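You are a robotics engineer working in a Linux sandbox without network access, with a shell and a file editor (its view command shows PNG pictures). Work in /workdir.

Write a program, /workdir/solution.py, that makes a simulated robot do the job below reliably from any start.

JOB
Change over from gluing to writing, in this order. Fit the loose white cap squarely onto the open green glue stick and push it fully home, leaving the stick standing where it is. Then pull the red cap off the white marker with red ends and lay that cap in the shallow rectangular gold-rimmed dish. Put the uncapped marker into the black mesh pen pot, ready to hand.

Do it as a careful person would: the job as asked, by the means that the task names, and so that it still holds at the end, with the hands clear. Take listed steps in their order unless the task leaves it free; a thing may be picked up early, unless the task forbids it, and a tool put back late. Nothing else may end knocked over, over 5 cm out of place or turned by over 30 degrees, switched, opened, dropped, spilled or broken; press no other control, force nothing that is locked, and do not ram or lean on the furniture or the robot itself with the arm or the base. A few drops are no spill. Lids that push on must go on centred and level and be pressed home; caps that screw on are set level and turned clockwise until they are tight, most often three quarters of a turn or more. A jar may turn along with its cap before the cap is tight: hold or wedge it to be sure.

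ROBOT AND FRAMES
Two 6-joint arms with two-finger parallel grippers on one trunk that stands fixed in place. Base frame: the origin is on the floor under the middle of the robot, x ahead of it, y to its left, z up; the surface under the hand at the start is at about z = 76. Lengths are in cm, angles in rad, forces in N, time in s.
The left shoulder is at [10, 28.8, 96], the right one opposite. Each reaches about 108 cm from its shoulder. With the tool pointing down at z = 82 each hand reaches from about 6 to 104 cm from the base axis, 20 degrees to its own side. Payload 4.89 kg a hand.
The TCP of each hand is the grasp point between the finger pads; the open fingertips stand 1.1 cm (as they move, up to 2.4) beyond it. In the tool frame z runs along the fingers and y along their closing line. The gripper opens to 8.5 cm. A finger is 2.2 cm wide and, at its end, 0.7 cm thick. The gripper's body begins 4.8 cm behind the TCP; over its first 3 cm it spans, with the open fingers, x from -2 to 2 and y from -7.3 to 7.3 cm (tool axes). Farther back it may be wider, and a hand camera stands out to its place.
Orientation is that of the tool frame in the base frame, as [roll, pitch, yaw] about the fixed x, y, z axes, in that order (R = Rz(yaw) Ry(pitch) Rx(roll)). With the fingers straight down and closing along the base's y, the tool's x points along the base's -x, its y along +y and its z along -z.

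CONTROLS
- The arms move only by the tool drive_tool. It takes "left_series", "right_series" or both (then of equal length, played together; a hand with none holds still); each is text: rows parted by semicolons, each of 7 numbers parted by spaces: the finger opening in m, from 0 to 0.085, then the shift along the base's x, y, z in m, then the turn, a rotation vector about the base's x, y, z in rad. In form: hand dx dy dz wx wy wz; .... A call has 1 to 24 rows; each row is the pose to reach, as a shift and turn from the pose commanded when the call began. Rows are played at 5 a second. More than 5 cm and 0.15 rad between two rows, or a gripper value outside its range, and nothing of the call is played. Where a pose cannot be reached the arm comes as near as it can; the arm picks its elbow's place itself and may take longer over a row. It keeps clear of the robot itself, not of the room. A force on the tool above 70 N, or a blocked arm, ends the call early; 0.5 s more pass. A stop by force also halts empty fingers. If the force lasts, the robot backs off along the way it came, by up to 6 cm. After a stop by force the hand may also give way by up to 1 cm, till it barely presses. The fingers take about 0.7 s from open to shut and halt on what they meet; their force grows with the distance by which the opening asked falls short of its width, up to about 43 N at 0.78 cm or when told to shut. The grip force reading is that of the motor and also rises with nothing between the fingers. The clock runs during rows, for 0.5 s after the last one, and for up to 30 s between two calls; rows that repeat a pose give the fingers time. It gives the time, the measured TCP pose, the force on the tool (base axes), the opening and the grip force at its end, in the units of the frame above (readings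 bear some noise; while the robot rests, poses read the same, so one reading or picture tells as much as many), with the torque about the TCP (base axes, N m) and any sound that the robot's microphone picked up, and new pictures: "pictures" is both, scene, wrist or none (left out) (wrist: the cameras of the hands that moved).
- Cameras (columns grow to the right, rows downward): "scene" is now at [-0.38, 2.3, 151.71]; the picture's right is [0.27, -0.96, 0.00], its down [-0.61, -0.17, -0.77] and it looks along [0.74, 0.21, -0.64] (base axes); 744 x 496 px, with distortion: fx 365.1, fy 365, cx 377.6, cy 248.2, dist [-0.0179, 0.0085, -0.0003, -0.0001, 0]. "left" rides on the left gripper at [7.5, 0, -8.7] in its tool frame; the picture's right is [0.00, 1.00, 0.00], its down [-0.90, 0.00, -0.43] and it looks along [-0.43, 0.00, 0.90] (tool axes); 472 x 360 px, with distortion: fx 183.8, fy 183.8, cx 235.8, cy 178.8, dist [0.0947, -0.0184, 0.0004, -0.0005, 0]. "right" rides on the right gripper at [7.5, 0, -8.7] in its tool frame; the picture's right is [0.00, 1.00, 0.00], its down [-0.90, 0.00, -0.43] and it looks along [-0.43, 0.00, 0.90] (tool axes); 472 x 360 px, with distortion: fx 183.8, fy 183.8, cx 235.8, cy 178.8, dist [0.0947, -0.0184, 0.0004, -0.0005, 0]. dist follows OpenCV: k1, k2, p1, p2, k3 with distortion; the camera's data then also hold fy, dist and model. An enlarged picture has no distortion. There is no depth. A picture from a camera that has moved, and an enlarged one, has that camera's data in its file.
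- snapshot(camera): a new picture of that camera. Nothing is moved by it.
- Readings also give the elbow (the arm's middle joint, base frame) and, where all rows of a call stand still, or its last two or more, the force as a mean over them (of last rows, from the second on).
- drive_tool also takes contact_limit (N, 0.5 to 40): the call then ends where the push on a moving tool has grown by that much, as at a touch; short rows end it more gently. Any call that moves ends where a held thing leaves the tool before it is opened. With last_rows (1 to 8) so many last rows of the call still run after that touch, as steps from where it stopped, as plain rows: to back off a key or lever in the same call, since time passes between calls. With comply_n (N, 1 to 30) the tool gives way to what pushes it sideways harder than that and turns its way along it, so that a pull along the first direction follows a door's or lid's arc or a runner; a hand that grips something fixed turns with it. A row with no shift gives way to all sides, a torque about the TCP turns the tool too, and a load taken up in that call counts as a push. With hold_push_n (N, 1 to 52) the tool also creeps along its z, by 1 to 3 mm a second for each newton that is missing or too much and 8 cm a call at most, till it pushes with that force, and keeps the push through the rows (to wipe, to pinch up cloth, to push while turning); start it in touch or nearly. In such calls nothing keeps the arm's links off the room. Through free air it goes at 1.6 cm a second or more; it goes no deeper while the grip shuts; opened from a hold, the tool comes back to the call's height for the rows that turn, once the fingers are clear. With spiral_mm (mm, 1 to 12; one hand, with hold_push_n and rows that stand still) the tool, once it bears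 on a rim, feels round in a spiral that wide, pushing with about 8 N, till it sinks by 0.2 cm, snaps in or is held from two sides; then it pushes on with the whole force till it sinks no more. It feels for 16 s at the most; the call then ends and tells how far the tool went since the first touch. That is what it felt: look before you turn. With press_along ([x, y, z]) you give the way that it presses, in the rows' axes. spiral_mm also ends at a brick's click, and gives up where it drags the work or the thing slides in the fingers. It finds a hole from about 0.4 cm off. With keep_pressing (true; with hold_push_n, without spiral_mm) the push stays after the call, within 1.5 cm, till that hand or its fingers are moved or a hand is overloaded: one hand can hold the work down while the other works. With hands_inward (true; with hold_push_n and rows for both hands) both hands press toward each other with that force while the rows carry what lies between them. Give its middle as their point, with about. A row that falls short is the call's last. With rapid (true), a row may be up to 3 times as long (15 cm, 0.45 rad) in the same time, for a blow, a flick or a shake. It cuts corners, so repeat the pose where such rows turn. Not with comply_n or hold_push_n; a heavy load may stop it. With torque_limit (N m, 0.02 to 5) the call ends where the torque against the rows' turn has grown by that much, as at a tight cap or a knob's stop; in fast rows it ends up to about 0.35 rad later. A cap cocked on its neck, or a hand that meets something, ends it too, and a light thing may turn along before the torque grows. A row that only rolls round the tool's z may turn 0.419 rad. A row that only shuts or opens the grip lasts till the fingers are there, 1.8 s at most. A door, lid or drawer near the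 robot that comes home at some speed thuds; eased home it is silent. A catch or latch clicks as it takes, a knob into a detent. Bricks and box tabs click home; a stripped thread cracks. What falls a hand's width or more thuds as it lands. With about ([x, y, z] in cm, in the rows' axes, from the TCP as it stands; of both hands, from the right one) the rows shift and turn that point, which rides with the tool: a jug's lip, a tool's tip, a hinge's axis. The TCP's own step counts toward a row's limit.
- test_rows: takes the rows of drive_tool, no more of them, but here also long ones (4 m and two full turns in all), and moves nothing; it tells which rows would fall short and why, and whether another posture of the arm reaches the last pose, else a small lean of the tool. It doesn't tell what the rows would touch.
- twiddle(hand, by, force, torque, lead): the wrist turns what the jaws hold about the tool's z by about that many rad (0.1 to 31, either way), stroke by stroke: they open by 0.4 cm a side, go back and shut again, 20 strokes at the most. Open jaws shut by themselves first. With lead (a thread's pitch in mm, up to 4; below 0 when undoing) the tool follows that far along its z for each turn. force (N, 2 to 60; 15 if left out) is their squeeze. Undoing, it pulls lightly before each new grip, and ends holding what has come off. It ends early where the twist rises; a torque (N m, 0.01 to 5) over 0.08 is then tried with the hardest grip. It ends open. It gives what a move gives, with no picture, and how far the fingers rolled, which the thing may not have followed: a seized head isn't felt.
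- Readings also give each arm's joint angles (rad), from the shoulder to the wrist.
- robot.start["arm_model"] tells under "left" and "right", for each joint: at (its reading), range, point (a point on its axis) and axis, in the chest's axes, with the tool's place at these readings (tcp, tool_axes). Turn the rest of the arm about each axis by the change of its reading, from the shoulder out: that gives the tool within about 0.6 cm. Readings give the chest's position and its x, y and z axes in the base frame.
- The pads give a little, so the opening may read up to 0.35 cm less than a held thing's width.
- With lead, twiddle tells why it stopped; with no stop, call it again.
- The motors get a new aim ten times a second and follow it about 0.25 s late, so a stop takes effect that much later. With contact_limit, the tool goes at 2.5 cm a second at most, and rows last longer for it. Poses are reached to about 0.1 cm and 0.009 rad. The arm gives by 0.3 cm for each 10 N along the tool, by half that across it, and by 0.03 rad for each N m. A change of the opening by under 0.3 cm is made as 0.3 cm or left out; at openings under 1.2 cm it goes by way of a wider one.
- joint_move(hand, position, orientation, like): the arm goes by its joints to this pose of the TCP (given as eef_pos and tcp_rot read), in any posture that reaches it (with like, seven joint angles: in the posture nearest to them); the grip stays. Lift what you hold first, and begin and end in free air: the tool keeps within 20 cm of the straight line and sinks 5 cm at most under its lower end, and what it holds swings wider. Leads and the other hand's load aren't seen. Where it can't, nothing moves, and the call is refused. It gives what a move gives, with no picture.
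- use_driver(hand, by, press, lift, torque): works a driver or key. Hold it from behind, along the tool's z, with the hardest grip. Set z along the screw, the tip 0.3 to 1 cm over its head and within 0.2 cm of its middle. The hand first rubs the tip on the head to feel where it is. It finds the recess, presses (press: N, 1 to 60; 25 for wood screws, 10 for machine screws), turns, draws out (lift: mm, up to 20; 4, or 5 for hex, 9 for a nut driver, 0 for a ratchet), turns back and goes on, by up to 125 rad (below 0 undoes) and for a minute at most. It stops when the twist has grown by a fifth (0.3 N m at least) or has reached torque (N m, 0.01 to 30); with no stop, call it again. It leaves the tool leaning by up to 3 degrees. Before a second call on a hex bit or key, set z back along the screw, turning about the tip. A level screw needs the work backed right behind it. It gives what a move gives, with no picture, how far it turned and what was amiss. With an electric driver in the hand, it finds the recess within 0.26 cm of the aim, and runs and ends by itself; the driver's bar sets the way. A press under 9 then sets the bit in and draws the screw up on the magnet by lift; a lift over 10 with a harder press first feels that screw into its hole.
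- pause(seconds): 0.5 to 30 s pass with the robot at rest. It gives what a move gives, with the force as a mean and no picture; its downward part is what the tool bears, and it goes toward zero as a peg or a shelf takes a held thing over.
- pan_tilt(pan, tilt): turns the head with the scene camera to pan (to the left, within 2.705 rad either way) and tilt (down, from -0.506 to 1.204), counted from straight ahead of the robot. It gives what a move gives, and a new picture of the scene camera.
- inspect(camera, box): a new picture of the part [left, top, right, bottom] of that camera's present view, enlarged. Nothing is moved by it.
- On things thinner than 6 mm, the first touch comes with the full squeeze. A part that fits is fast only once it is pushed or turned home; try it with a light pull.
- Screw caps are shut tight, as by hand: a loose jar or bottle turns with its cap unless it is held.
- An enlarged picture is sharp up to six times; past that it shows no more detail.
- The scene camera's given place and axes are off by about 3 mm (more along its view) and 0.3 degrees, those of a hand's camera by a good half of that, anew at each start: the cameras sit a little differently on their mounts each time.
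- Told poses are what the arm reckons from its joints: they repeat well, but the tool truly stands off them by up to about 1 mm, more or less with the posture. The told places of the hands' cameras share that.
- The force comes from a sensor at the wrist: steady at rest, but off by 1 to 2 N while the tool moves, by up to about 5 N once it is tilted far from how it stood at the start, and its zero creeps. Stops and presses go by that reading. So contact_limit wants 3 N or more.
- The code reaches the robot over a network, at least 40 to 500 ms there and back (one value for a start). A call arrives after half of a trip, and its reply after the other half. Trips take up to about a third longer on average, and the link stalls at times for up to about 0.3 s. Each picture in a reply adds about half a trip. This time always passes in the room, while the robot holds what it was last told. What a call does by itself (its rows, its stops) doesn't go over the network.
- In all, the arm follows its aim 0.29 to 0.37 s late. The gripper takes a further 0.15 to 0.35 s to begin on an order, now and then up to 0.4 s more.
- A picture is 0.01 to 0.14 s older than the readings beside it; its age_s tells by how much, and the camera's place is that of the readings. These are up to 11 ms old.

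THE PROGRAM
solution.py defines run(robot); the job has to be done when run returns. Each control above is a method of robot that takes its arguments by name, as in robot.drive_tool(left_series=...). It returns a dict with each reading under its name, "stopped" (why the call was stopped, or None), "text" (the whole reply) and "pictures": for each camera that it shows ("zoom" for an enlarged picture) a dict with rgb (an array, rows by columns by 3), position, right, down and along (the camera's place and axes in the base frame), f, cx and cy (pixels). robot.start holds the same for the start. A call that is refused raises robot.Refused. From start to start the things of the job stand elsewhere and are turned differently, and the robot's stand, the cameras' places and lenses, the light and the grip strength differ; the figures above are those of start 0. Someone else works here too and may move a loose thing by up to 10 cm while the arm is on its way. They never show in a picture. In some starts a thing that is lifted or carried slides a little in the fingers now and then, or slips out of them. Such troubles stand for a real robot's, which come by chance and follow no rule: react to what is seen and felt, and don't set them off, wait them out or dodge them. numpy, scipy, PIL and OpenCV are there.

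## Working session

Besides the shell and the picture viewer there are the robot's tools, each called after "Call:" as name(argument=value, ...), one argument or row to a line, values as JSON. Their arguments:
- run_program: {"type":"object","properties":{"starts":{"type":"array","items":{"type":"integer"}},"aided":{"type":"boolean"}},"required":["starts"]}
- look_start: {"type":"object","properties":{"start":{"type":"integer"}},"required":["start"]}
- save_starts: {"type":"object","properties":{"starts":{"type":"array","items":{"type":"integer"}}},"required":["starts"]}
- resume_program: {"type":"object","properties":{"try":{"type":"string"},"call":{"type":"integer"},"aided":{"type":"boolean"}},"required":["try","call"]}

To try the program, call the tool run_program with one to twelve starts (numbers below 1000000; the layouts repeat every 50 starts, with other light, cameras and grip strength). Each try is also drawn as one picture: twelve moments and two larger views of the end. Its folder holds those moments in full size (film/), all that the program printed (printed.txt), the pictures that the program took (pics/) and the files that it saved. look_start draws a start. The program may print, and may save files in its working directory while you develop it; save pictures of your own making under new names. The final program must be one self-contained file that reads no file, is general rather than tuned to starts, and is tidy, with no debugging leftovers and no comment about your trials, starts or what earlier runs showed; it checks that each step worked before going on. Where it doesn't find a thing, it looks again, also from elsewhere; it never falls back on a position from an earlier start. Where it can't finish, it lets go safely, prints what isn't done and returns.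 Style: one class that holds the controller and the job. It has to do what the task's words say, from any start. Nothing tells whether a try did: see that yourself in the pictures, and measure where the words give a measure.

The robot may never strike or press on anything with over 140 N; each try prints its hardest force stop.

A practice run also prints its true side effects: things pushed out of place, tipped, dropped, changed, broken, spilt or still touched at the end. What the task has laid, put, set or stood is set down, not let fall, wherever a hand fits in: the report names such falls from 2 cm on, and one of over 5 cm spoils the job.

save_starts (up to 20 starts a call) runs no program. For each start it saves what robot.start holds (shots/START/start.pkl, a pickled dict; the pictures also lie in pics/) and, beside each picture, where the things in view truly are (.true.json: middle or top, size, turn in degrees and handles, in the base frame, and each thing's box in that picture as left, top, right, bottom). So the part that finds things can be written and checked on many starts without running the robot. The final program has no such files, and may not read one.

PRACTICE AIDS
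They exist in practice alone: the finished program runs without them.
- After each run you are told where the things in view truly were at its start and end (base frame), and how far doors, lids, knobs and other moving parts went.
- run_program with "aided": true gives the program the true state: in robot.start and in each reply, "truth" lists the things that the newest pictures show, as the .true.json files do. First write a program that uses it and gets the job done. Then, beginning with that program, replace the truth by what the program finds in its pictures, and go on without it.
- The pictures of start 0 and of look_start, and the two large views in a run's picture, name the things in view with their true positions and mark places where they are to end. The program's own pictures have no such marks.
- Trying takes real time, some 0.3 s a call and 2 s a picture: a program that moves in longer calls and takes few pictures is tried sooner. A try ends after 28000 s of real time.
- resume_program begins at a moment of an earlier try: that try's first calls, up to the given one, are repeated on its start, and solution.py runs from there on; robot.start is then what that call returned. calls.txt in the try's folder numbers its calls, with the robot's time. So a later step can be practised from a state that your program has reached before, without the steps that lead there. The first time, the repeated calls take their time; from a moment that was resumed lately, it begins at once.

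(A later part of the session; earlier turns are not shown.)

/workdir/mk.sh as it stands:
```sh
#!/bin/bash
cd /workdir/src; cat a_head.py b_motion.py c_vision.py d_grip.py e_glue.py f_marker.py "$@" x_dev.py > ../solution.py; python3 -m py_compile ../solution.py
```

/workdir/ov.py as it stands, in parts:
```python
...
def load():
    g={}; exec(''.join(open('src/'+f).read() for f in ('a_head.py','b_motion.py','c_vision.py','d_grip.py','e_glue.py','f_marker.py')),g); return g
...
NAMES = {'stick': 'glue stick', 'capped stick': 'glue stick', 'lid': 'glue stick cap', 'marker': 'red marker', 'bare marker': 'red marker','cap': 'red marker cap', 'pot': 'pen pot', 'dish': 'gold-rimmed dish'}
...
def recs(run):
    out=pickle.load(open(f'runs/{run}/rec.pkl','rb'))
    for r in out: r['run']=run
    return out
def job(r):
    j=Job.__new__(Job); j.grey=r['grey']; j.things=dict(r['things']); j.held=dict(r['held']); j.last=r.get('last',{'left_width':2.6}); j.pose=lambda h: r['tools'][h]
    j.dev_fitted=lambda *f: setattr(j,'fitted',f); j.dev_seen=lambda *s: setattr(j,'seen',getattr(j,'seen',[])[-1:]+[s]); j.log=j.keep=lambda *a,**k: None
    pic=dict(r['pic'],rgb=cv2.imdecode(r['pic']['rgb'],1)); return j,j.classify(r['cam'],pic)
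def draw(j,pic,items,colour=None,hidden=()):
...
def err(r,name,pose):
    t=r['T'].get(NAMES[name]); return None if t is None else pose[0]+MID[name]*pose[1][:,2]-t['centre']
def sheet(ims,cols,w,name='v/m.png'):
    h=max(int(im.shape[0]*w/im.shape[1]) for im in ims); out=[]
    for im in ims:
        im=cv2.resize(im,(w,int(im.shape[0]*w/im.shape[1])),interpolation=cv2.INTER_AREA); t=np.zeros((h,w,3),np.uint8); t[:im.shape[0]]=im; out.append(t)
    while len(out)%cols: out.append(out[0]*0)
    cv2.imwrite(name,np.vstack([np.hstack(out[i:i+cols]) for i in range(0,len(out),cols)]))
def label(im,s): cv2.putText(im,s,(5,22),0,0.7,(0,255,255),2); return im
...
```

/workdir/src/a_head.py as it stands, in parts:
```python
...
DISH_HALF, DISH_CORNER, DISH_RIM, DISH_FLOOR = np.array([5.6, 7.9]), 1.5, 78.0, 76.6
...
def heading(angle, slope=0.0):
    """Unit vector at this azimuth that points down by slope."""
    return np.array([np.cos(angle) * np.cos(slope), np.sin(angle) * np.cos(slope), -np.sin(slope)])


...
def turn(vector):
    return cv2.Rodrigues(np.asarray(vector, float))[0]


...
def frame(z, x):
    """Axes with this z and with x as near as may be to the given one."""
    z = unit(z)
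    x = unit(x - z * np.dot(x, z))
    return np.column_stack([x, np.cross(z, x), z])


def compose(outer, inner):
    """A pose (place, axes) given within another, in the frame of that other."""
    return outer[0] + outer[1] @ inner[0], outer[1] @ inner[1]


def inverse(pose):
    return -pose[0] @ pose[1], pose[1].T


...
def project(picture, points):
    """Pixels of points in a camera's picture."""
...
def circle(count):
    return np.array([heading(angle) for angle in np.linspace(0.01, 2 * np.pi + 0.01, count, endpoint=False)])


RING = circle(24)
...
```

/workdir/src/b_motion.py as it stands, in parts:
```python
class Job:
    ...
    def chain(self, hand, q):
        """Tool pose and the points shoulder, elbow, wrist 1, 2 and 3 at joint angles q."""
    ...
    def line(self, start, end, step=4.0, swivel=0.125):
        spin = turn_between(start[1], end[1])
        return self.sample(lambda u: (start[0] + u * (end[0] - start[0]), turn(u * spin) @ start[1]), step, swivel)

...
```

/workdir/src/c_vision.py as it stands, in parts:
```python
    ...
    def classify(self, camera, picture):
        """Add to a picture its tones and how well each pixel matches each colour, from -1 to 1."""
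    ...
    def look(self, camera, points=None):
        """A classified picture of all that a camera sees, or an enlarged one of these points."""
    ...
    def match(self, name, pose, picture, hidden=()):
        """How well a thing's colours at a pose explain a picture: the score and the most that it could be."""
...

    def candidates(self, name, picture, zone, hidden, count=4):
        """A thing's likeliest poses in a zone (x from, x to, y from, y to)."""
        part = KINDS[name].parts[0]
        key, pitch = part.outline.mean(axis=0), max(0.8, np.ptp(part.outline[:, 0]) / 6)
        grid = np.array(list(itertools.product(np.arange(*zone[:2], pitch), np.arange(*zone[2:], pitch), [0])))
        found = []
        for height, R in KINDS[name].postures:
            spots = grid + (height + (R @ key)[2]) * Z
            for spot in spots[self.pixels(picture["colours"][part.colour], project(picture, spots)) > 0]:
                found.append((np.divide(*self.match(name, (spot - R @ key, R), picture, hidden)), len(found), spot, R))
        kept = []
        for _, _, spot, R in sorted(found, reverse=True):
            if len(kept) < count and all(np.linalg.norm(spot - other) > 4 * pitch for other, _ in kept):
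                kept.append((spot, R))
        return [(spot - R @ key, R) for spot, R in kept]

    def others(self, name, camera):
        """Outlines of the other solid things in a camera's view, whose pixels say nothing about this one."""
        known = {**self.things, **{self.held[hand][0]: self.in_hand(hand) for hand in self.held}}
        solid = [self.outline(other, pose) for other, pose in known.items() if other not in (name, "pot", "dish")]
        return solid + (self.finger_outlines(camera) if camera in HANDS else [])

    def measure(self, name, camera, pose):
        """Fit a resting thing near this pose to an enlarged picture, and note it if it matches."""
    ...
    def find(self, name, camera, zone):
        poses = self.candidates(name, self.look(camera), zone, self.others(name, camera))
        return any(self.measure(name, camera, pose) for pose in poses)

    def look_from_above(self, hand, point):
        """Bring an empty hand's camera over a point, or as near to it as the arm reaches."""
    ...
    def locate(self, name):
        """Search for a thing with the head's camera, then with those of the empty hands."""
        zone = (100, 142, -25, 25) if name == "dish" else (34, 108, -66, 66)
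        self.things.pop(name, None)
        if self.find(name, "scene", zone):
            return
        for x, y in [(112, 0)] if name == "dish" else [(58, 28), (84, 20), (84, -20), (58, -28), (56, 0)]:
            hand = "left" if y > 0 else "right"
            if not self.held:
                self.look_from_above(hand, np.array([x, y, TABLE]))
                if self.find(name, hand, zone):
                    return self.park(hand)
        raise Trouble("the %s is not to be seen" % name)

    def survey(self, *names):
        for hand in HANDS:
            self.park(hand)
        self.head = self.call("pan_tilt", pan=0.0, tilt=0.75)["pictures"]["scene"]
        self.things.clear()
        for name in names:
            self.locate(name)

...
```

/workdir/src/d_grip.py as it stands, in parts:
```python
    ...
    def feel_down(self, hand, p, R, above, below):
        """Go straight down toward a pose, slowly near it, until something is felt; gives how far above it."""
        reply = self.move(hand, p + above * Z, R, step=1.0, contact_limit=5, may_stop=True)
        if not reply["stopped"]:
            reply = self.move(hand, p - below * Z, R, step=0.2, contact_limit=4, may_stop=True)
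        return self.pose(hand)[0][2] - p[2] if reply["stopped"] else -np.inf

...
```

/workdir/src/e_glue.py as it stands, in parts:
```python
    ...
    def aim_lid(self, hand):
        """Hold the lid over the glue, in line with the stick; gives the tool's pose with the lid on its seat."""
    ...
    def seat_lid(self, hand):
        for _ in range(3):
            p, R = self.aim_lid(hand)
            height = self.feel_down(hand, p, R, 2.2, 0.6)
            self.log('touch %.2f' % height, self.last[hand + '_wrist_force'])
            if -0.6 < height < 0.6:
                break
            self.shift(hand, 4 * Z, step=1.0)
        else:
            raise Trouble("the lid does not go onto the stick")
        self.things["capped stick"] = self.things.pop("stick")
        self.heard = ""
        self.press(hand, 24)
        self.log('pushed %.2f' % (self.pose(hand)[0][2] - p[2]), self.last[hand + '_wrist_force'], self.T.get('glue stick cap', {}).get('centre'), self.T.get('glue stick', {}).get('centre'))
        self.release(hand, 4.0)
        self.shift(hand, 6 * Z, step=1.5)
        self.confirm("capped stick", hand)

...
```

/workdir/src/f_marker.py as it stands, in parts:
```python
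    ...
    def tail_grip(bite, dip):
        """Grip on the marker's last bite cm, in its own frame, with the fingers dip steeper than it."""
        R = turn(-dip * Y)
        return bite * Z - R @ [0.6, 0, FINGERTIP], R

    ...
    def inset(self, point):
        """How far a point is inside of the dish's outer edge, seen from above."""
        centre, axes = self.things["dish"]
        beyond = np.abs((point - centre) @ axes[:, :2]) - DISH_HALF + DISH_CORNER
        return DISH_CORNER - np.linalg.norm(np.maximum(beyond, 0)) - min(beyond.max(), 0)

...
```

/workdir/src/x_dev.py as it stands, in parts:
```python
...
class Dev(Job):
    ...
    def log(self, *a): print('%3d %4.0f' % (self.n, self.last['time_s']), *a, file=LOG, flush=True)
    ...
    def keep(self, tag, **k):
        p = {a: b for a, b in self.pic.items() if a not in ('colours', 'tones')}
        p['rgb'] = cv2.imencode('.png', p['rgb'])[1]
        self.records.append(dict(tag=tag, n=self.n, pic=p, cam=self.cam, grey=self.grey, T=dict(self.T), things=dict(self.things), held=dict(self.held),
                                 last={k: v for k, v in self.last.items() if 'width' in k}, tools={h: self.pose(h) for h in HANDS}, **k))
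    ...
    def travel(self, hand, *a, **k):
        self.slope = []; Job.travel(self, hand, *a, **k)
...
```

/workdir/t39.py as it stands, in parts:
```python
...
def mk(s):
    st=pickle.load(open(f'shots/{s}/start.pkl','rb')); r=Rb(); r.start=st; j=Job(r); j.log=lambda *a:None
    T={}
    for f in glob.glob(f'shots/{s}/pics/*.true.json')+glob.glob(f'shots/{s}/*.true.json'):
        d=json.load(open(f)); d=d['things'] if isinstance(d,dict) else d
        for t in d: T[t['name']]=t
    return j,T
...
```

```bash
cd /workdir && python3 - <<'E'
import pickle,glob,collections
seen={}
for f in sorted(glob.glob('runs/0[34]*/rec.pkl')):
    try: R=pickle.load(open(f,'rb'))
    except Exception: continue
    for r in R:
        for n in ('pink craft mat','pencil'):
            t=r['T'].get(n)
            if t: seen.setdefault((f[5:-8].split('start')[-1],n),set()).add((tuple(t['centre']),t['yaw'],t.get('tilt'))); last=t
print(last)
for k,v in sorted(seen.items(),key=lambda kv:(kv[0][1],kv[0][0])): print(k,v)
E
```

```text
{'name': 'pencil', 'centre': [103.0, -24.0, 76.4], 'size': [17.2, 0.8, 0.8], 'yaw': -2.0, 'tilt': 0, 'foot_top_z': [76.0, 76.8]}
('0', 'pencil') {((98.0, -19.0, 76.4), -2.0, 0)}
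('10', 'pencil') {((108.0, -19.0, 76.4), -2.0, 0)}
('12', 'pencil') {((108.0, -24.0, 76.4), -2.0, 0)}
('13', 'pencil') {((108.0, -24.0, 76.4), -2.0, 0)}
('15', 'pencil') {((103.0, -19.0, 76.4), -2.0, 0)}
('16', 'pencil') {((103.0, -19.0, 76.4), -2.0, 0)}
('18', 'pencil') {((103.0, -19.0, 76.4), -2.0, 0)}
('19', 'pencil') {((108.0, -19.0, 76.4), -2.0, 0)}
('2', 'pencil') {((103.0, -14.0, 76.4), -2.0, 0)}
('20', 'pencil') {((108.0, -24.0, 76.4), -2.0, 0)}
('21', 'pencil') {((108.0, -14.0, 76.4), -2.0, 0)}
('22', 'pencil') {((108.0, -19.0, 76.4), -2.0, 0)}
('23', 'pencil') {((103.0, -24.0, 76.4), -2.0, 0)}
('24', 'pencil') {((98.0, -19.0, 76.4), -2.0, 0)}
('25', 'pencil') {((103.0, -24.0, 76.4), -2.0, 0)}
('27', 'pencil') {((103.0, -19.0, 76.4), -2.0, 0)}
('28', 'pencil') {((108.0, -24.0, 76.4), -2.0, 0)}
('29', 'pencil') {((103.0, -19.0, 76.4), -2.0, 0)}
('3', 'pencil') {((98.0, -19.0, 76.4), -2.0, 0)}
('30', 'pencil') {((108.0, -19.0, 76.4), -2.0, 0)}
('32', 'pencil') {((103.0, -14.0, 76.4), -2.0, 0)}
('33', 'pencil') {((108.0, -24.0, 76.4), -2.0, 0)}
('35', 'pencil') {((98.0, -19.0, 76.4), -2.0, 0)}
('36', 'pencil') {((103.0, -19.0, 76.4), -2.0, 0)}
('37', 'pencil') {((108.0, -24.0, 76.4), -2.0, 0)}
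('38', 'pencil') {((103.0, -24.0, 76.4), -2.0, 0)}
('4', 'pencil') {((103.0, -14.0, 76.4), -2.0, 0)}
('5', 'pencil') {((98.0, -14.0, 76.4), -2.0, 0)}
('6', 'pencil') {((108.0, -24.0, 76.4), -2.0, 0)}
('7', 'pencil') {((103.0, -14.0, 76.4), -2.0, 0)}
('8', 'pencil') {((103.0, -24.0, 76.4), -2.0, 0)}
('0', 'pink craft mat') {((97.0, 23.1, 76.1), -90.0, 0)}
('1', 'pink craft mat') {((107.0, 23.1, 76.1), -90.0, 0)}
('10', 'pink craft mat') {((107.0, 23.2, 76.1), -90.0, 0)}
('12', 'pink craft mat') {((107.0, 18.2, 76.1), -90.0, 0)}
('13', 'pink craft mat') {((107.0, 18.2, 76.1), -90.0, 0)}
('14', 'pink craft mat') {((107.0, 28.1, 76.1), -90.0, 0)}
('15', 'pink craft mat') {((102.0, 23.1, 76.1), -90.0, 0)}
('16', 'pink craft mat') {((102.0, 23.2, 76.1), -90.0, 0)}
('17', 'pink craft mat') {((107.0, 23.1, 76.1), -90.0, 0)}
('18', 'pink craft mat') {((102.0, 23.2, 76.1), -90.0, 0)}
('19', 'pink craft mat') {((107.0, 23.1, 76.1), -90.0, 0)}
('2', 'pink craft mat') {((102.0, 28.1, 76.1), -90.0, 0)}
('20', 'pink craft mat') {((107.0, 18.1, 76.1), -90.0, 0)}
('21', 'pink craft mat') {((107.0, 28.2, 76.1), -90.0, 0)}
('22', 'pink craft mat') {((107.0, 23.2, 76.1), -90.0, 0)}
('23', 'pink craft mat') {((102.0, 18.2, 76.1), -90.0, 0)}
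('24', 'pink craft mat') {((97.0, 23.1, 76.1), -90.0, 0)}
('25', 'pink craft mat') {((102.0, 18.2, 76.1), -90.0, 0)}
('27', 'pink craft mat') {((102.0, 23.1, 76.1), -90.0, 0)}
('28', 'pink craft mat') {((107.0, 18.1, 76.1), -90.0, 0)}
('29', 'pink craft mat') {((102.0, 23.2, 76.1), -90.0, 0)}
('3', 'pink craft mat') {((97.0, 23.1, 76.1), -90.0, 0)}
('30', 'pink craft mat') {((107.0, 23.2, 76.1), -90.0, 0)}
('31', 'pink craft mat') {((102.0, 28.2, 76.1), -90.0, 0)}
('32', 'pink craft mat') {((102.0, 28.1, 76.1), -90.0, 0)}
('33', 'pink craft mat') {((107.0, 18.1, 76.1), -90.0, 0)}
('34', 'pink craft mat') {((107.0, 23.1, 76.1), -90.0, 0)}
('35', 'pink craft mat') {((97.0, 23.1, 76.1), -90.0, 0)}
('36', 'pink craft mat') {((102.0, 23.2, 76.1), -90.0, 0)}
('37', 'pink craft mat') {((107.0, 18.1, 76.1), -90.0, 0)}
('38', 'pink craft mat') {((102.0, 18.1, 76.1), -90.0, 0)}
('4', 'pink craft mat') {((102.0, 28.1, 76.1), -90.0, 0)}
('5', 'pink craft mat') {((97.0, 28.1, 76.1), -90.0, 0)}
('6', 'pink craft mat') {((107.0, 18.1, 76.1), -90.0, 0)}
('7', 'pink craft mat') {((102.0, 28.2, 76.1), -90.0, 0)}
('8', 'pink craft mat') {((102.0, 18.1, 76.1), -90.0, 0)}
('9', 'pink craft mat') {((102.0, 28.1, 76.1), -90.0, 0)}
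```

```bash
cd /workdir && cat > t40.py <<'E'
from t39 import *
from scipy.optimize import minimize
for s,hand in((11,'right'),(26,'left')):
    j,T=mk(s); d=T['gold-rimmed dish']; yaw=np.radians((d['yaw']+45)%90-45)
    j.things={'dish':(np.array([*d['centre'][:2],DISH_RIM]),turn(yaw*Z))}
    print(j.root,j.upper,j.fore,j.offset,j.knuckle,j.tool,j.limits[2])
    for z in (78.9,81,83):
      def nib(v):
        q=np.array([v[0],v[1],0.06,v[2],v[3],v[4]]); p,R,_=j.chain(hand,q); return j.nib(compose((p,R),inverse(j.tail_grip(0.6,v[5])))),R,compose((p,R),inverse(j.tail_grip(0.6,v[5])))
      best=None
      for pitch in (2.3,2.6,2.9):
       for roll in (0,3.0):
        r=minimize(lambda v:-j.inset(nib(v)[0])+(nib(v)[0][2]-z)**2,[0.2,1.7,pitch,1.5,roll,0.4],method='Nelder-Mead',options=dict(maxiter=4000,xatol=1e-5,fatol=1e-6))
        if best is None or r.fun<best.fun: best=r
      n,R,m=nib(best.x); print(s,z,best.x,n,'inset %.2f'%j.inset(n),R[:,2],m[1][:,2])
E
python3 t40.py; python3 - <<'E'
import cv2,json
im=cv2.imread('/workdir/shots/11/pics/000_right.png'); print(im.shape)
E
grep -l pencil runs/042*/log.txt | head -2; python3 - <<'E'
import sys; sys.path.insert(0,'/workdir')
import os; os.chdir('/workdir')
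from ov import *
ims=[]
for run in ('042_start33','042_start37','042_start28'):
    for r in recs(run):
        t=r['T'].get('pencil')
        if t and r['cam']!='scene':
            j,pic=job(r); u=project(pic,np.array(t['centre'])+np.outer([-8,8],X))
            if (u>0).all() and (u<pic['rgb'].shape[1::-1]).all(): ims.append(label(draw(j,pic,[]),run+' %d'%r['n']))
print(len(ims))
if ims: sheet(ims[:4],2,700)
E
```

```text
[  6. -42.  96.] 42.500355972729665 39.19184947215653 13.397234406828428 10.001639451883728 24.200715757992842 [0.03 2.86]
11 78.9 [0.08 1.68 2.79 1.4  3.14 0.38] [124.02 -12.08  78.97] inset -1.09 [ 0.83  0.25 -0.49] [ 0.96  0.24 -0.14]
11 81 [0.08 1.67 2.79 1.4  3.14 0.38] [124.28 -12.01  81.06] inset -0.81 [ 0.84  0.25 -0.48] [ 0.96  0.24 -0.12]
11 83 [0.08 1.65 2.79 1.4  3.14 0.38] [124.5  -11.95  83.05] inset -0.59 [ 0.85  0.25 -0.47] [ 0.96  0.24 -0.11]
[  6. -42.  96.] 42.49705912280498 39.1969231371565 13.406050406503546 10.003326730583598 24.204660352022177 [0.03 2.86]
26 78.9 [0.11 1.68 2.79 1.4  3.14 0.38] [123.2    9.01  78.97] inset -1.39 [ 0.83 -0.27 -0.49] [ 0.95 -0.27 -0.14]
26 81 [0.11 1.67 2.79 1.4  3.14 0.38] [123.47   8.94  81.06] inset -1.12 [ 0.84 -0.27 -0.48] [ 0.96 -0.27 -0.12]
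26 83 [0.11 1.65 2.79 1.4  3.14 0.38] [123.69   8.88  83.05] inset -0.89 [ 0.84 -0.27 -0.47] [ 0.96 -0.27 -0.11]
(360, 472, 3)
0
```

```bash
cd /workdir && cat > t38.py <<'E'
# rank of the true pot / dish among scene candidates, over the saved head snapshots of dev runs
import glob,json,sys,time,os
from ov import *
from multiprocessing import Pool
def loadpic(f):
    d=json.load(open(f[:-3]+'json')); d={k:(np.array(v) if isinstance(v,list) else v) for k,v in d.items()}; d['rgb']=cv2.imread(f)[...,::-1].copy(); return d
def one(run):
    R=recs(run); j,_=job(R[0]); T={}
    for r in R[::-1]: T.update(r['T'])
    fs=sorted(glob.glob(f'runs/{run}/pics/*_scene.png'))[1:]; out=[]
    for f in (fs[1],fs[-1]) if int(fs[-1][-13:-10])>60 else fs[1:2]:
        pic=j.classify('scene',loadpic(f)); s=f[-13:-10]
        for name,zone in(('pot',(34,108,-66,66)),('dish',(100,142,-25,25))):
            if name=='dish' and f!=fs[1]: continue
            t0=time.time(); c=j.candidates(name,pic,zone,[],12); t=T[NAMES[name]]['centre']
            k=[i for i,(p,_) in enumerate(c) if np.hypot(*(p-t)[:2])<4]
            s+=' %s %s (%.1fs)'%(name,'-' if not k else '%d q%.2f e%.1f'%(k[0],np.divide(*j.match(name,c[k[0]],pic)),np.hypot(*(c[k[0]][0]-t)[:2])),time.time()-t0)
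        out.append(s)
    return run[9:]+': '+' | '.join(out)
if __name__=='__main__':
    runs=[os.path.basename(d) for p in sys.argv[1:] for d in sorted(glob.glob('runs/'+p+'*'))]
    for s in Pool(2).imap(one,runs): print(s)
E
python3 t38.py 039 041 042
```

```text
12: 005 pot 0 q0.61 e1.2 (0.2s) dish 0 q0.71 e1.1 (0.0s)
13: 005 pot 0 q0.66 e1.1 (0.2s) dish 1 q0.64 e1.1 (0.1s) | 256 pot 0 q0.34 e0.8 (0.2s)
14: 005 pot 0 q0.28 e1.5 (0.2s) dish 0 q0.77 e1.2 (0.0s) | 132 pot 0 q0.28 e1.5 (0.3s)
2: 005 pot 0 q0.83 e0.4 (0.2s) dish 0 q0.74 e1.0 (0.0s)
6: 005 pot 0 q0.29 e0.5 (0.2s) dish 0 q0.78 e1.1 (0.0s)
7: 005 pot 0 q0.41 e0.7 (0.2s) dish 0 q0.73 e2.8 (0.0s)
8: 005 pot 0 q0.48 e1.6 (0.2s) dish 0 q0.75 e0.4 (0.0s)
9: 005 pot 0 q0.89 e0.7 (0.2s) dish 0 q0.82 e1.0 (0.0s)
15: 005 pot 0 q0.56 e0.5 (0.3s) dish 2 q0.64 e0.9 (0.0s)
16: 005 pot 0 q0.70 e1.4 (0.2s) dish 0 q0.77 e0.9 (0.0s)
17: 005 pot 1 q0.12 e0.7 (0.2s) dish 0 q0.67 e0.8 (0.0s)
18: 005 pot 1 q0.15 e0.9 (0.2s) dish 0 q0.70 e0.9 (0.0s)
19: 005 pot 0 q0.69 e0.9 (0.2s) dish 0 q0.77 e0.8 (0.0s)
20: 005 pot 0 q0.37 e0.4 (0.2s) dish 0 q0.69 e1.1 (0.0s)
21: 005 pot 0 q0.75 e0.4 (0.3s) dish 0 q0.76 e1.2 (0.0s) | 137 pot 0 q0.75 e0.4 (0.2s)
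22: 005 pot 0 q0.23 e0.4 (0.2s) dish 0 q0.68 e1.4 (0.0s)
23: 005 pot 0 q0.65 e0.8 (0.2s) dish 0 q0.71 e1.3 (0.0s)
24: 005 pot 0 q0.86 e0.7 (0.2s) dish 1 q0.64 e0.6 (0.0s)
25: 005 pot 0 q0.47 e0.6 (0.2s) dish 0 q0.65 e1.3 (0.0s) | 075 pot 0 q0.47 e0.6 (0.2s)
27: 005 pot 0 q0.70 e0.8 (0.2s) dish 7 q0.47 e0.9 (0.0s)
24: 005 pot 0 q0.85 e0.7 (0.1s) dish 1 q0.69 e2.3 (0.0s)
28: 005 pot 0 q0.79 e0.6 (0.2s) dish 0 q0.74 e2.6 (0.0s)
29: 005 pot 0 q0.74 e0.3 (0.2s) dish 1 q0.60 e1.6 (0.0s)
30: 005 pot 0 q0.44 e0.9 (0.2s) dish 0 q0.67 e1.3 (0.0s)
31: 005 pot 0 q0.64 e0.3 (0.2s) dish 0 q0.71 e1.0 (0.0s) | 081 pot 0 q0.64 e0.3 (0.2s)
32: 005 pot 0 q0.47 e0.6 (0.2s) dish 0 q0.85 e1.0 (0.0s) | 160 pot 0 q0.41 e0.6 (0.2s)
33: 005 pot 0 q0.78 e0.9 (0.2s) dish 0 q0.66 e1.1 (0.0s)
34: 005 pot 0 q0.37 e1.3 (0.2s) dish 2 q0.60 e2.5 (0.0s)
35: 005 pot 0 q0.62 e0.9 (0.1s) dish 2 q0.60 e0.6 (0.0s)
36: 005 pot 0 q0.51 e2.0 (0.2s) dish 0 q0.75 e0.9 (0.0s)
37: 005 pot 1 q0.20 e0.8 (0.3s) dish 0 q0.74 e1.1 (0.1s) | 169 pot 4 q-0.05 e3.4 (0.2s)
38: 005 pot 0 q0.79 e0.3 (0.2s) dish 0 q0.65 e1.2 (0.0s)
```

```bash
cd /workdir && cat > t41.py <<'E'
from t38 import *
ims=[]
for run,n in (('041_start17',5),('041_start18',5),('042_start37',169),('041_start27',5)):
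    R=recs(run); j,_=job(R[0]); T={}
    for r in R[::-1]: T.update(r['T'])
    pic=j.classify('scene',loadpic(f'runs/{run}/pics/{n:03d}_scene.png'))
    name='dish' if '27' in run else 'pot'
    u=project(pic,np.array(T[NAMES[name]]['centre']))[0].astype(int)
    sl=np.s_[u[1]-45:u[1]+45,u[0]-60:u[0]+60]
    c=np.clip(pic['colours']['dark' if name=='pot' else 'grey']*127+128,0,255).astype(np.uint8)
    ims.append(cv2.resize(np.hstack([pic['rgb'][...,::-1][sl],np.dstack([c]*3)[sl]]),None,fx=3,fy=3,interpolation=cv2.INTER_NEAREST))
sheet(ims,2,720)
E
python3 t41.py
```

```text
(no output)
```

View /workdir/v/m.png

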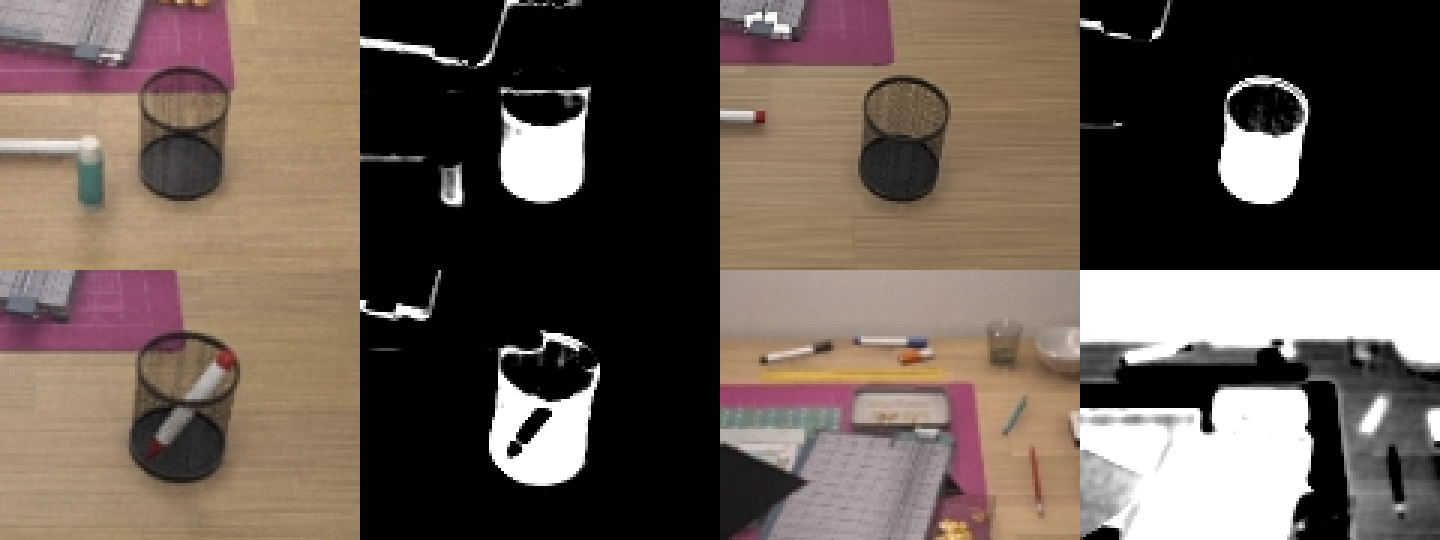

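```bash
cd /workdir && cat > t42.py <<'E'
import glob,os
from ov import *
rows=[]
for d in sorted(glob.glob('runs/039*')+glob.glob('runs/04[12]*')):
    run=os.path.basename(d); A=[r for r in recs(run) if r['tag']=='aim']
    touches=[l.split('touch')[1].split()[0] for l in open(d+'/log.txt') if ' touch ' in l]
    r=A[-1] if len(touches)==1 else A[1]; it=dict(r['items']); el,es=err(r,'lid',it['lid']),err(r,'stick',it['stick'])
    if el is None: print(run,'no truth'); continue
    h=list(r['held'])[0]; R=r['tools'][h][1]
    rows.append([*((es-el)@R)[:2],*(el@R)[:2],*(es@R)[:2]]); print(run[9:],h,np.array(rows[-1]),'tilt',r['T']['glue stick cap']['tilt'],touches)
rows=np.array(rows); print(rows.mean(0),rows.std(0))
E
python3 t42.py
```

```text
12 left [ 0.04 -0.05  0.07 -0.03  0.11 -0.08] tilt 0 ['0.12']
13 left [-0.01 -0.1   0.02  0.06  0.   -0.04] tilt 1 ['0.21']
14 left [ 0.11 -0.12 -0.17  0.02 -0.06 -0.1 ] tilt 0 ['0.02']
2 left [-0.02 -0.    0.04 -0.07  0.02 -0.07] tilt 0 ['0.09']
6 left [ 0.04  0.03 -0.21 -0.04 -0.17 -0.01] tilt 0 ['0.02']
7 left [ 0.05  0.04  0.11 -0.1   0.16 -0.06] tilt 0 ['0.16']
8 left [ 0.02 -0.06  0.01  0.06  0.03 -0.  ] tilt 0 ['0.14']
9 left [ 0.09  0.05  0.04 -0.02  0.13  0.02] tilt 0 ['0.02']
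15 left [-0.02 -0.03 -0.11  0.03 -0.14 -0.  ] tilt 0 ['0.11']
16 left [ 0.15  0.13 -0.15 -0.01 -0.    0.12] tilt 0 ['0.00']
17 left [-0.05 -0.03  0.12 -0.01  0.07 -0.04] tilt 1 ['0.14']
18 left [-0.01  0.1  -0.03 -0.05 -0.04  0.05] tilt 0 ['0.04']
19 left [-0.06  0.13 -0.    0.03 -0.06  0.15] tilt 0 ['0.19']
20 left [ 0.08  0.06 -0.12  0.04 -0.04  0.1 ] tilt 1 ['0.03']
21 left [ 0.17 -0.05 -0.21  0.01 -0.05 -0.04] tilt 3 ['-0.08']
22 left [ 0.05  0.04 -0.15  0.05 -0.1   0.09] tilt 0 ['0.04']
23 left [-0.04 -0.06 -0.03  0.04 -0.07 -0.02] tilt 0 ['0.18']
24 left [ 0.04  0.07  0.02 -0.01  0.06  0.06] tilt 1 ['0.00']
25 left [ 0.06 -0.08 -0.07  0.03 -0.02 -0.05] tilt 0 ['0.07']
27 left [0.   0.08 0.1  0.02 0.1  0.1 ] tilt 0 ['0.06']
24 left [ 0.   -0.02  0.04  0.05  0.04  0.03] tilt 0 ['0.03']
28 left [ 0.02 -0.19 -0.01  0.06  0.01 -0.13] tilt 0 ['0.14']
29 left [ 0.04  0.1  -0.05  0.04 -0.01  0.14] tilt 0 ['0.04']
30 left [ 0.06 -0.1  -0.12  0.01 -0.06 -0.09] tilt 0 ['0.00']
31 left [-0.01  0.08 -0.1  -0.02 -0.11  0.07] tilt 0 ['0.12']
32 left [ 0.01 -0.05 -0.06 -0.   -0.05 -0.05] tilt 0 ['0.02']
33 left [ 0.04  0.21 -0.12 -0.03 -0.08  0.17] tilt 0 ['1.40', '1.39', '0.06']
34 left [ 0.04 -0.04  0.08  0.03  0.12 -0.02] tilt 0 ['0.04']
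35 left [ 0.05  0.15 -0.05  0.02  0.    0.17] tilt 0 ['0.10']
36 left [ 0.03  0.04 -0.13 -0.   -0.1   0.04] tilt 0 ['0.03']
37 left [-0.02 -0.06  0.04 -0.05  0.03 -0.11] tilt 0 ['0.13']
38 left [-0.   -0.1  -0.02  0.01 -0.02 -0.09] tilt 0 ['0.07']
[ 0.03  0.01 -0.04  0.   -0.01  0.01] [0.05 0.09 0.09 0.04 0.08 0.09]
```

```bash
cd /workdir && mkdir -p old/src_v6 && cp src/*.py old/src_v6/ && python3 - <<'E'
import re
def sub(f,a,b):
    s=open('src/'+f).read(); assert s.count(a)==1,(f,a,s.count(a)); open('src/'+f,'w').write(s.replace(a,b))
sub('e_glue.py','''        for _ in range(3):
            p, R = self.aim_lid(hand)
            height = self.feel_down(hand, p, R, 2.2, 0.6)
''','''        for aside in (0, Y, -Y, X, -X):
            p, R = self.aim_lid(hand)
            height = self.feel_down(hand, p + 0.15 * R @ aside, R, 2.2, 0.6)
'''.replace('(0, Y','(0 * Y, Y'))
sub('c_vision.py','''        poses = self.candidates(name, self.look(camera), zone, self.others(name, camera))
''','''        count = 10 if name in ("pot", "dish") else 4
        poses = self.candidates(name, self.look(camera), zone, self.others(name, camera), count)
''')
sub('c_vision.py','def candidates(self, name, picture, zone, hidden, count=4):','def candidates(self, name, picture, zone, hidden, count):')
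sub('c_vision.py','''        self.things.pop(name, None)
        if self.find(name, "scene", zone):
''','''        before = self.things.pop(name, None)
        if (before and self.measure(name, "scene", before)) or self.find(name, "scene", zone):
''')
sub('c_vision.py','''        self.things.clear()
''','''        self.things = {name: pose for name, pose in self.things.items() if name in names}
''')
E
cat > src/t_ex.py <<'E'

    def run(self):
        self.survey("stick", "marker", "pot", "lid", "dish")
        pts = np.array([108, -19, 76.4]) + np.outer([-10, 10], X)
        self.look('scene', pts); self.keep('p')
        self.look_from_above('right', np.array([108, -19, 76.]))
        self.look('right'); self.keep('p')
        self.look('right', pts); self.keep('p')
        self.log(self.T.get('pencil'))
        R = frame(heading(0, 0.75), Z)
        self.travel('right', np.array([100, -19, 86.]), R)
        self.look('right', pts); self.keep('p')
        self.look('right', np.array([101, -19, 76.4]) + 2 * RING); self.keep('p')
        self.look('right', np.array([115, -19, 76.4]) + 2 * RING); self.keep('p')
E
./mk.sh t_ex.py
```

```text
(no output)
```

Call:
run_program(
  starts=[11],
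  aided=true,
)

```text
start 11: the program ran to its end; ended at 28 s after 18 calls; force stops 0; side effects: none; picture: runs/044_start11/film.png
truly, at the start (base frame, cm): glue stick middle [74.7, 22.6, 80.1], turned 98.0 degrees; red marker middle [70.1, 9.1, 76.8], turned 0.0 degrees; gold-rimmed dish middle [130.4, -4.9, 77.1], turned -88.0 degrees; pen pot middle [82.4, -26.3, 80.9], turned 125.0 degrees; glue stick cap middle [72.0, 27.0, 77.3], turned -90.0 degrees; red marker cap middle [70.2, 14.4, 76.8], turned 0.0 degrees
truly, at the end (base frame, cm): glue stick middle [74.7, 22.6, 80.1], turned 98.0 degrees; red marker middle [70.1, 9.1, 76.8], turned 0.0 degrees; gold-rimmed dish middle [130.4, -4.9, 77.1], turned -88.0 degrees; pen pot middle [82.4, -26.3, 80.9], turned 125.0 degrees; pencil middle [108.0, -19.0, 76.4], turned -2.0 degrees; gold button middle [98.6, -10.2, 76.8], turned 29.0 degrees; brown chipboard tag middle [96.0, -31.0, 76.1], turned -83.0 degrees; hello stamp middle [108.0, -30.0, 77.5], turned -86.0 degrees; clear charm box middle [96.5, -7.8, 77.6], turned -102.0 degrees; gold button middle [92.8, -8.9, 76.8], turned -56.0 degrees; gold button middle [94.6, -8.1, 76.8], turned -22.0 degrees; gold button middle [96.6, -7.7, 76.8], turned 12.0 degrees; gold button middle [93.5, -7.9, 77.1], turned 63.0 degrees; gold button middle [93.6, -6.9, 77.4], turned 97.0 degrees; gold button middle [96.2, -6.5, 77.1], turned 80.0 degrees; gold button middle [95.0, -6.1, 76.8], turned -39.0 degrees
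EXC a pose is out of the right arm's reach
```

```bash
cd /workdir && tail -3 runs/044_start11/log.txt | cut -c1-250; python3 - <<'E'
from ov import *
ims=[]
for r in recs('044_start11'):
    if r['tag']=='p':
        j,pic=job(r); im=draw(j,pic,[]); t=r['T'].get('pencil')
        if t:
            for u in project(pic,np.array(t['centre'])+np.outer(np.arange(-8.6,8.7,17.2),heading(np.radians(t['yaw'])))): cv2.circle(im,tuple(int(v) for v in u),2,(0,255,0),-1)
        ims.append(im)
sheet(ims,3,560)
E
```

```text
<run_path>.Trouble: a pose is out of the right arm's reach

 18   27 cpu 5
```

View /workdir/v/m.png

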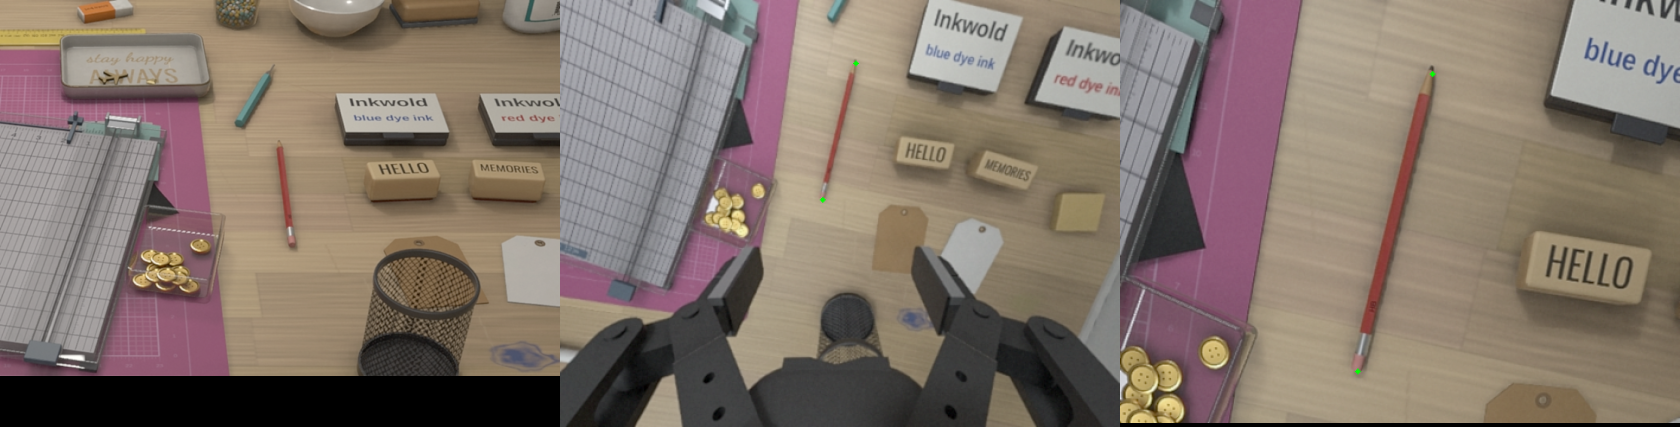

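```bash
cd /workdir && python3 - <<'E'
from ov import *
r=[r for r in recs('044_start11') if r['tag']=='p'][2]; j,pic=job(r); t=r['T']['pencil']
a=heading(np.radians(t['yaw'])); c=np.array(t['centre']); b=np.cross(Z,a)
s=np.arange(-9.5,10,0.02); w=np.arange(-1,1,0.02)
pts=c+s[None,:,None]*a+w[:,None,None]*b
u=project(pic,pts.reshape(-1,3)).reshape(len(w),len(s),2).astype(np.float32)
im=cv2.remap(pic['rgb'][...,::-1],u,None,cv2.INTER_CUBIC); m=cv2.remap(pic['colours']['red'],u,None,cv2.INTER_LINEAR)
im=np.vstack([im,np.dstack([np.uint8(m*127+128)]*3)]).copy()
for k in range(0,19): x=int((k-8.6+9.5)/0.02); cv2.line(im,(x,92),(x,108),(0,255,0)); cv2.putText(im,str(k),(x+2,108),0,0.4,(0,255,0))
cv2.imwrite('v/m.png',im)
E
```

```text
(no output)
```

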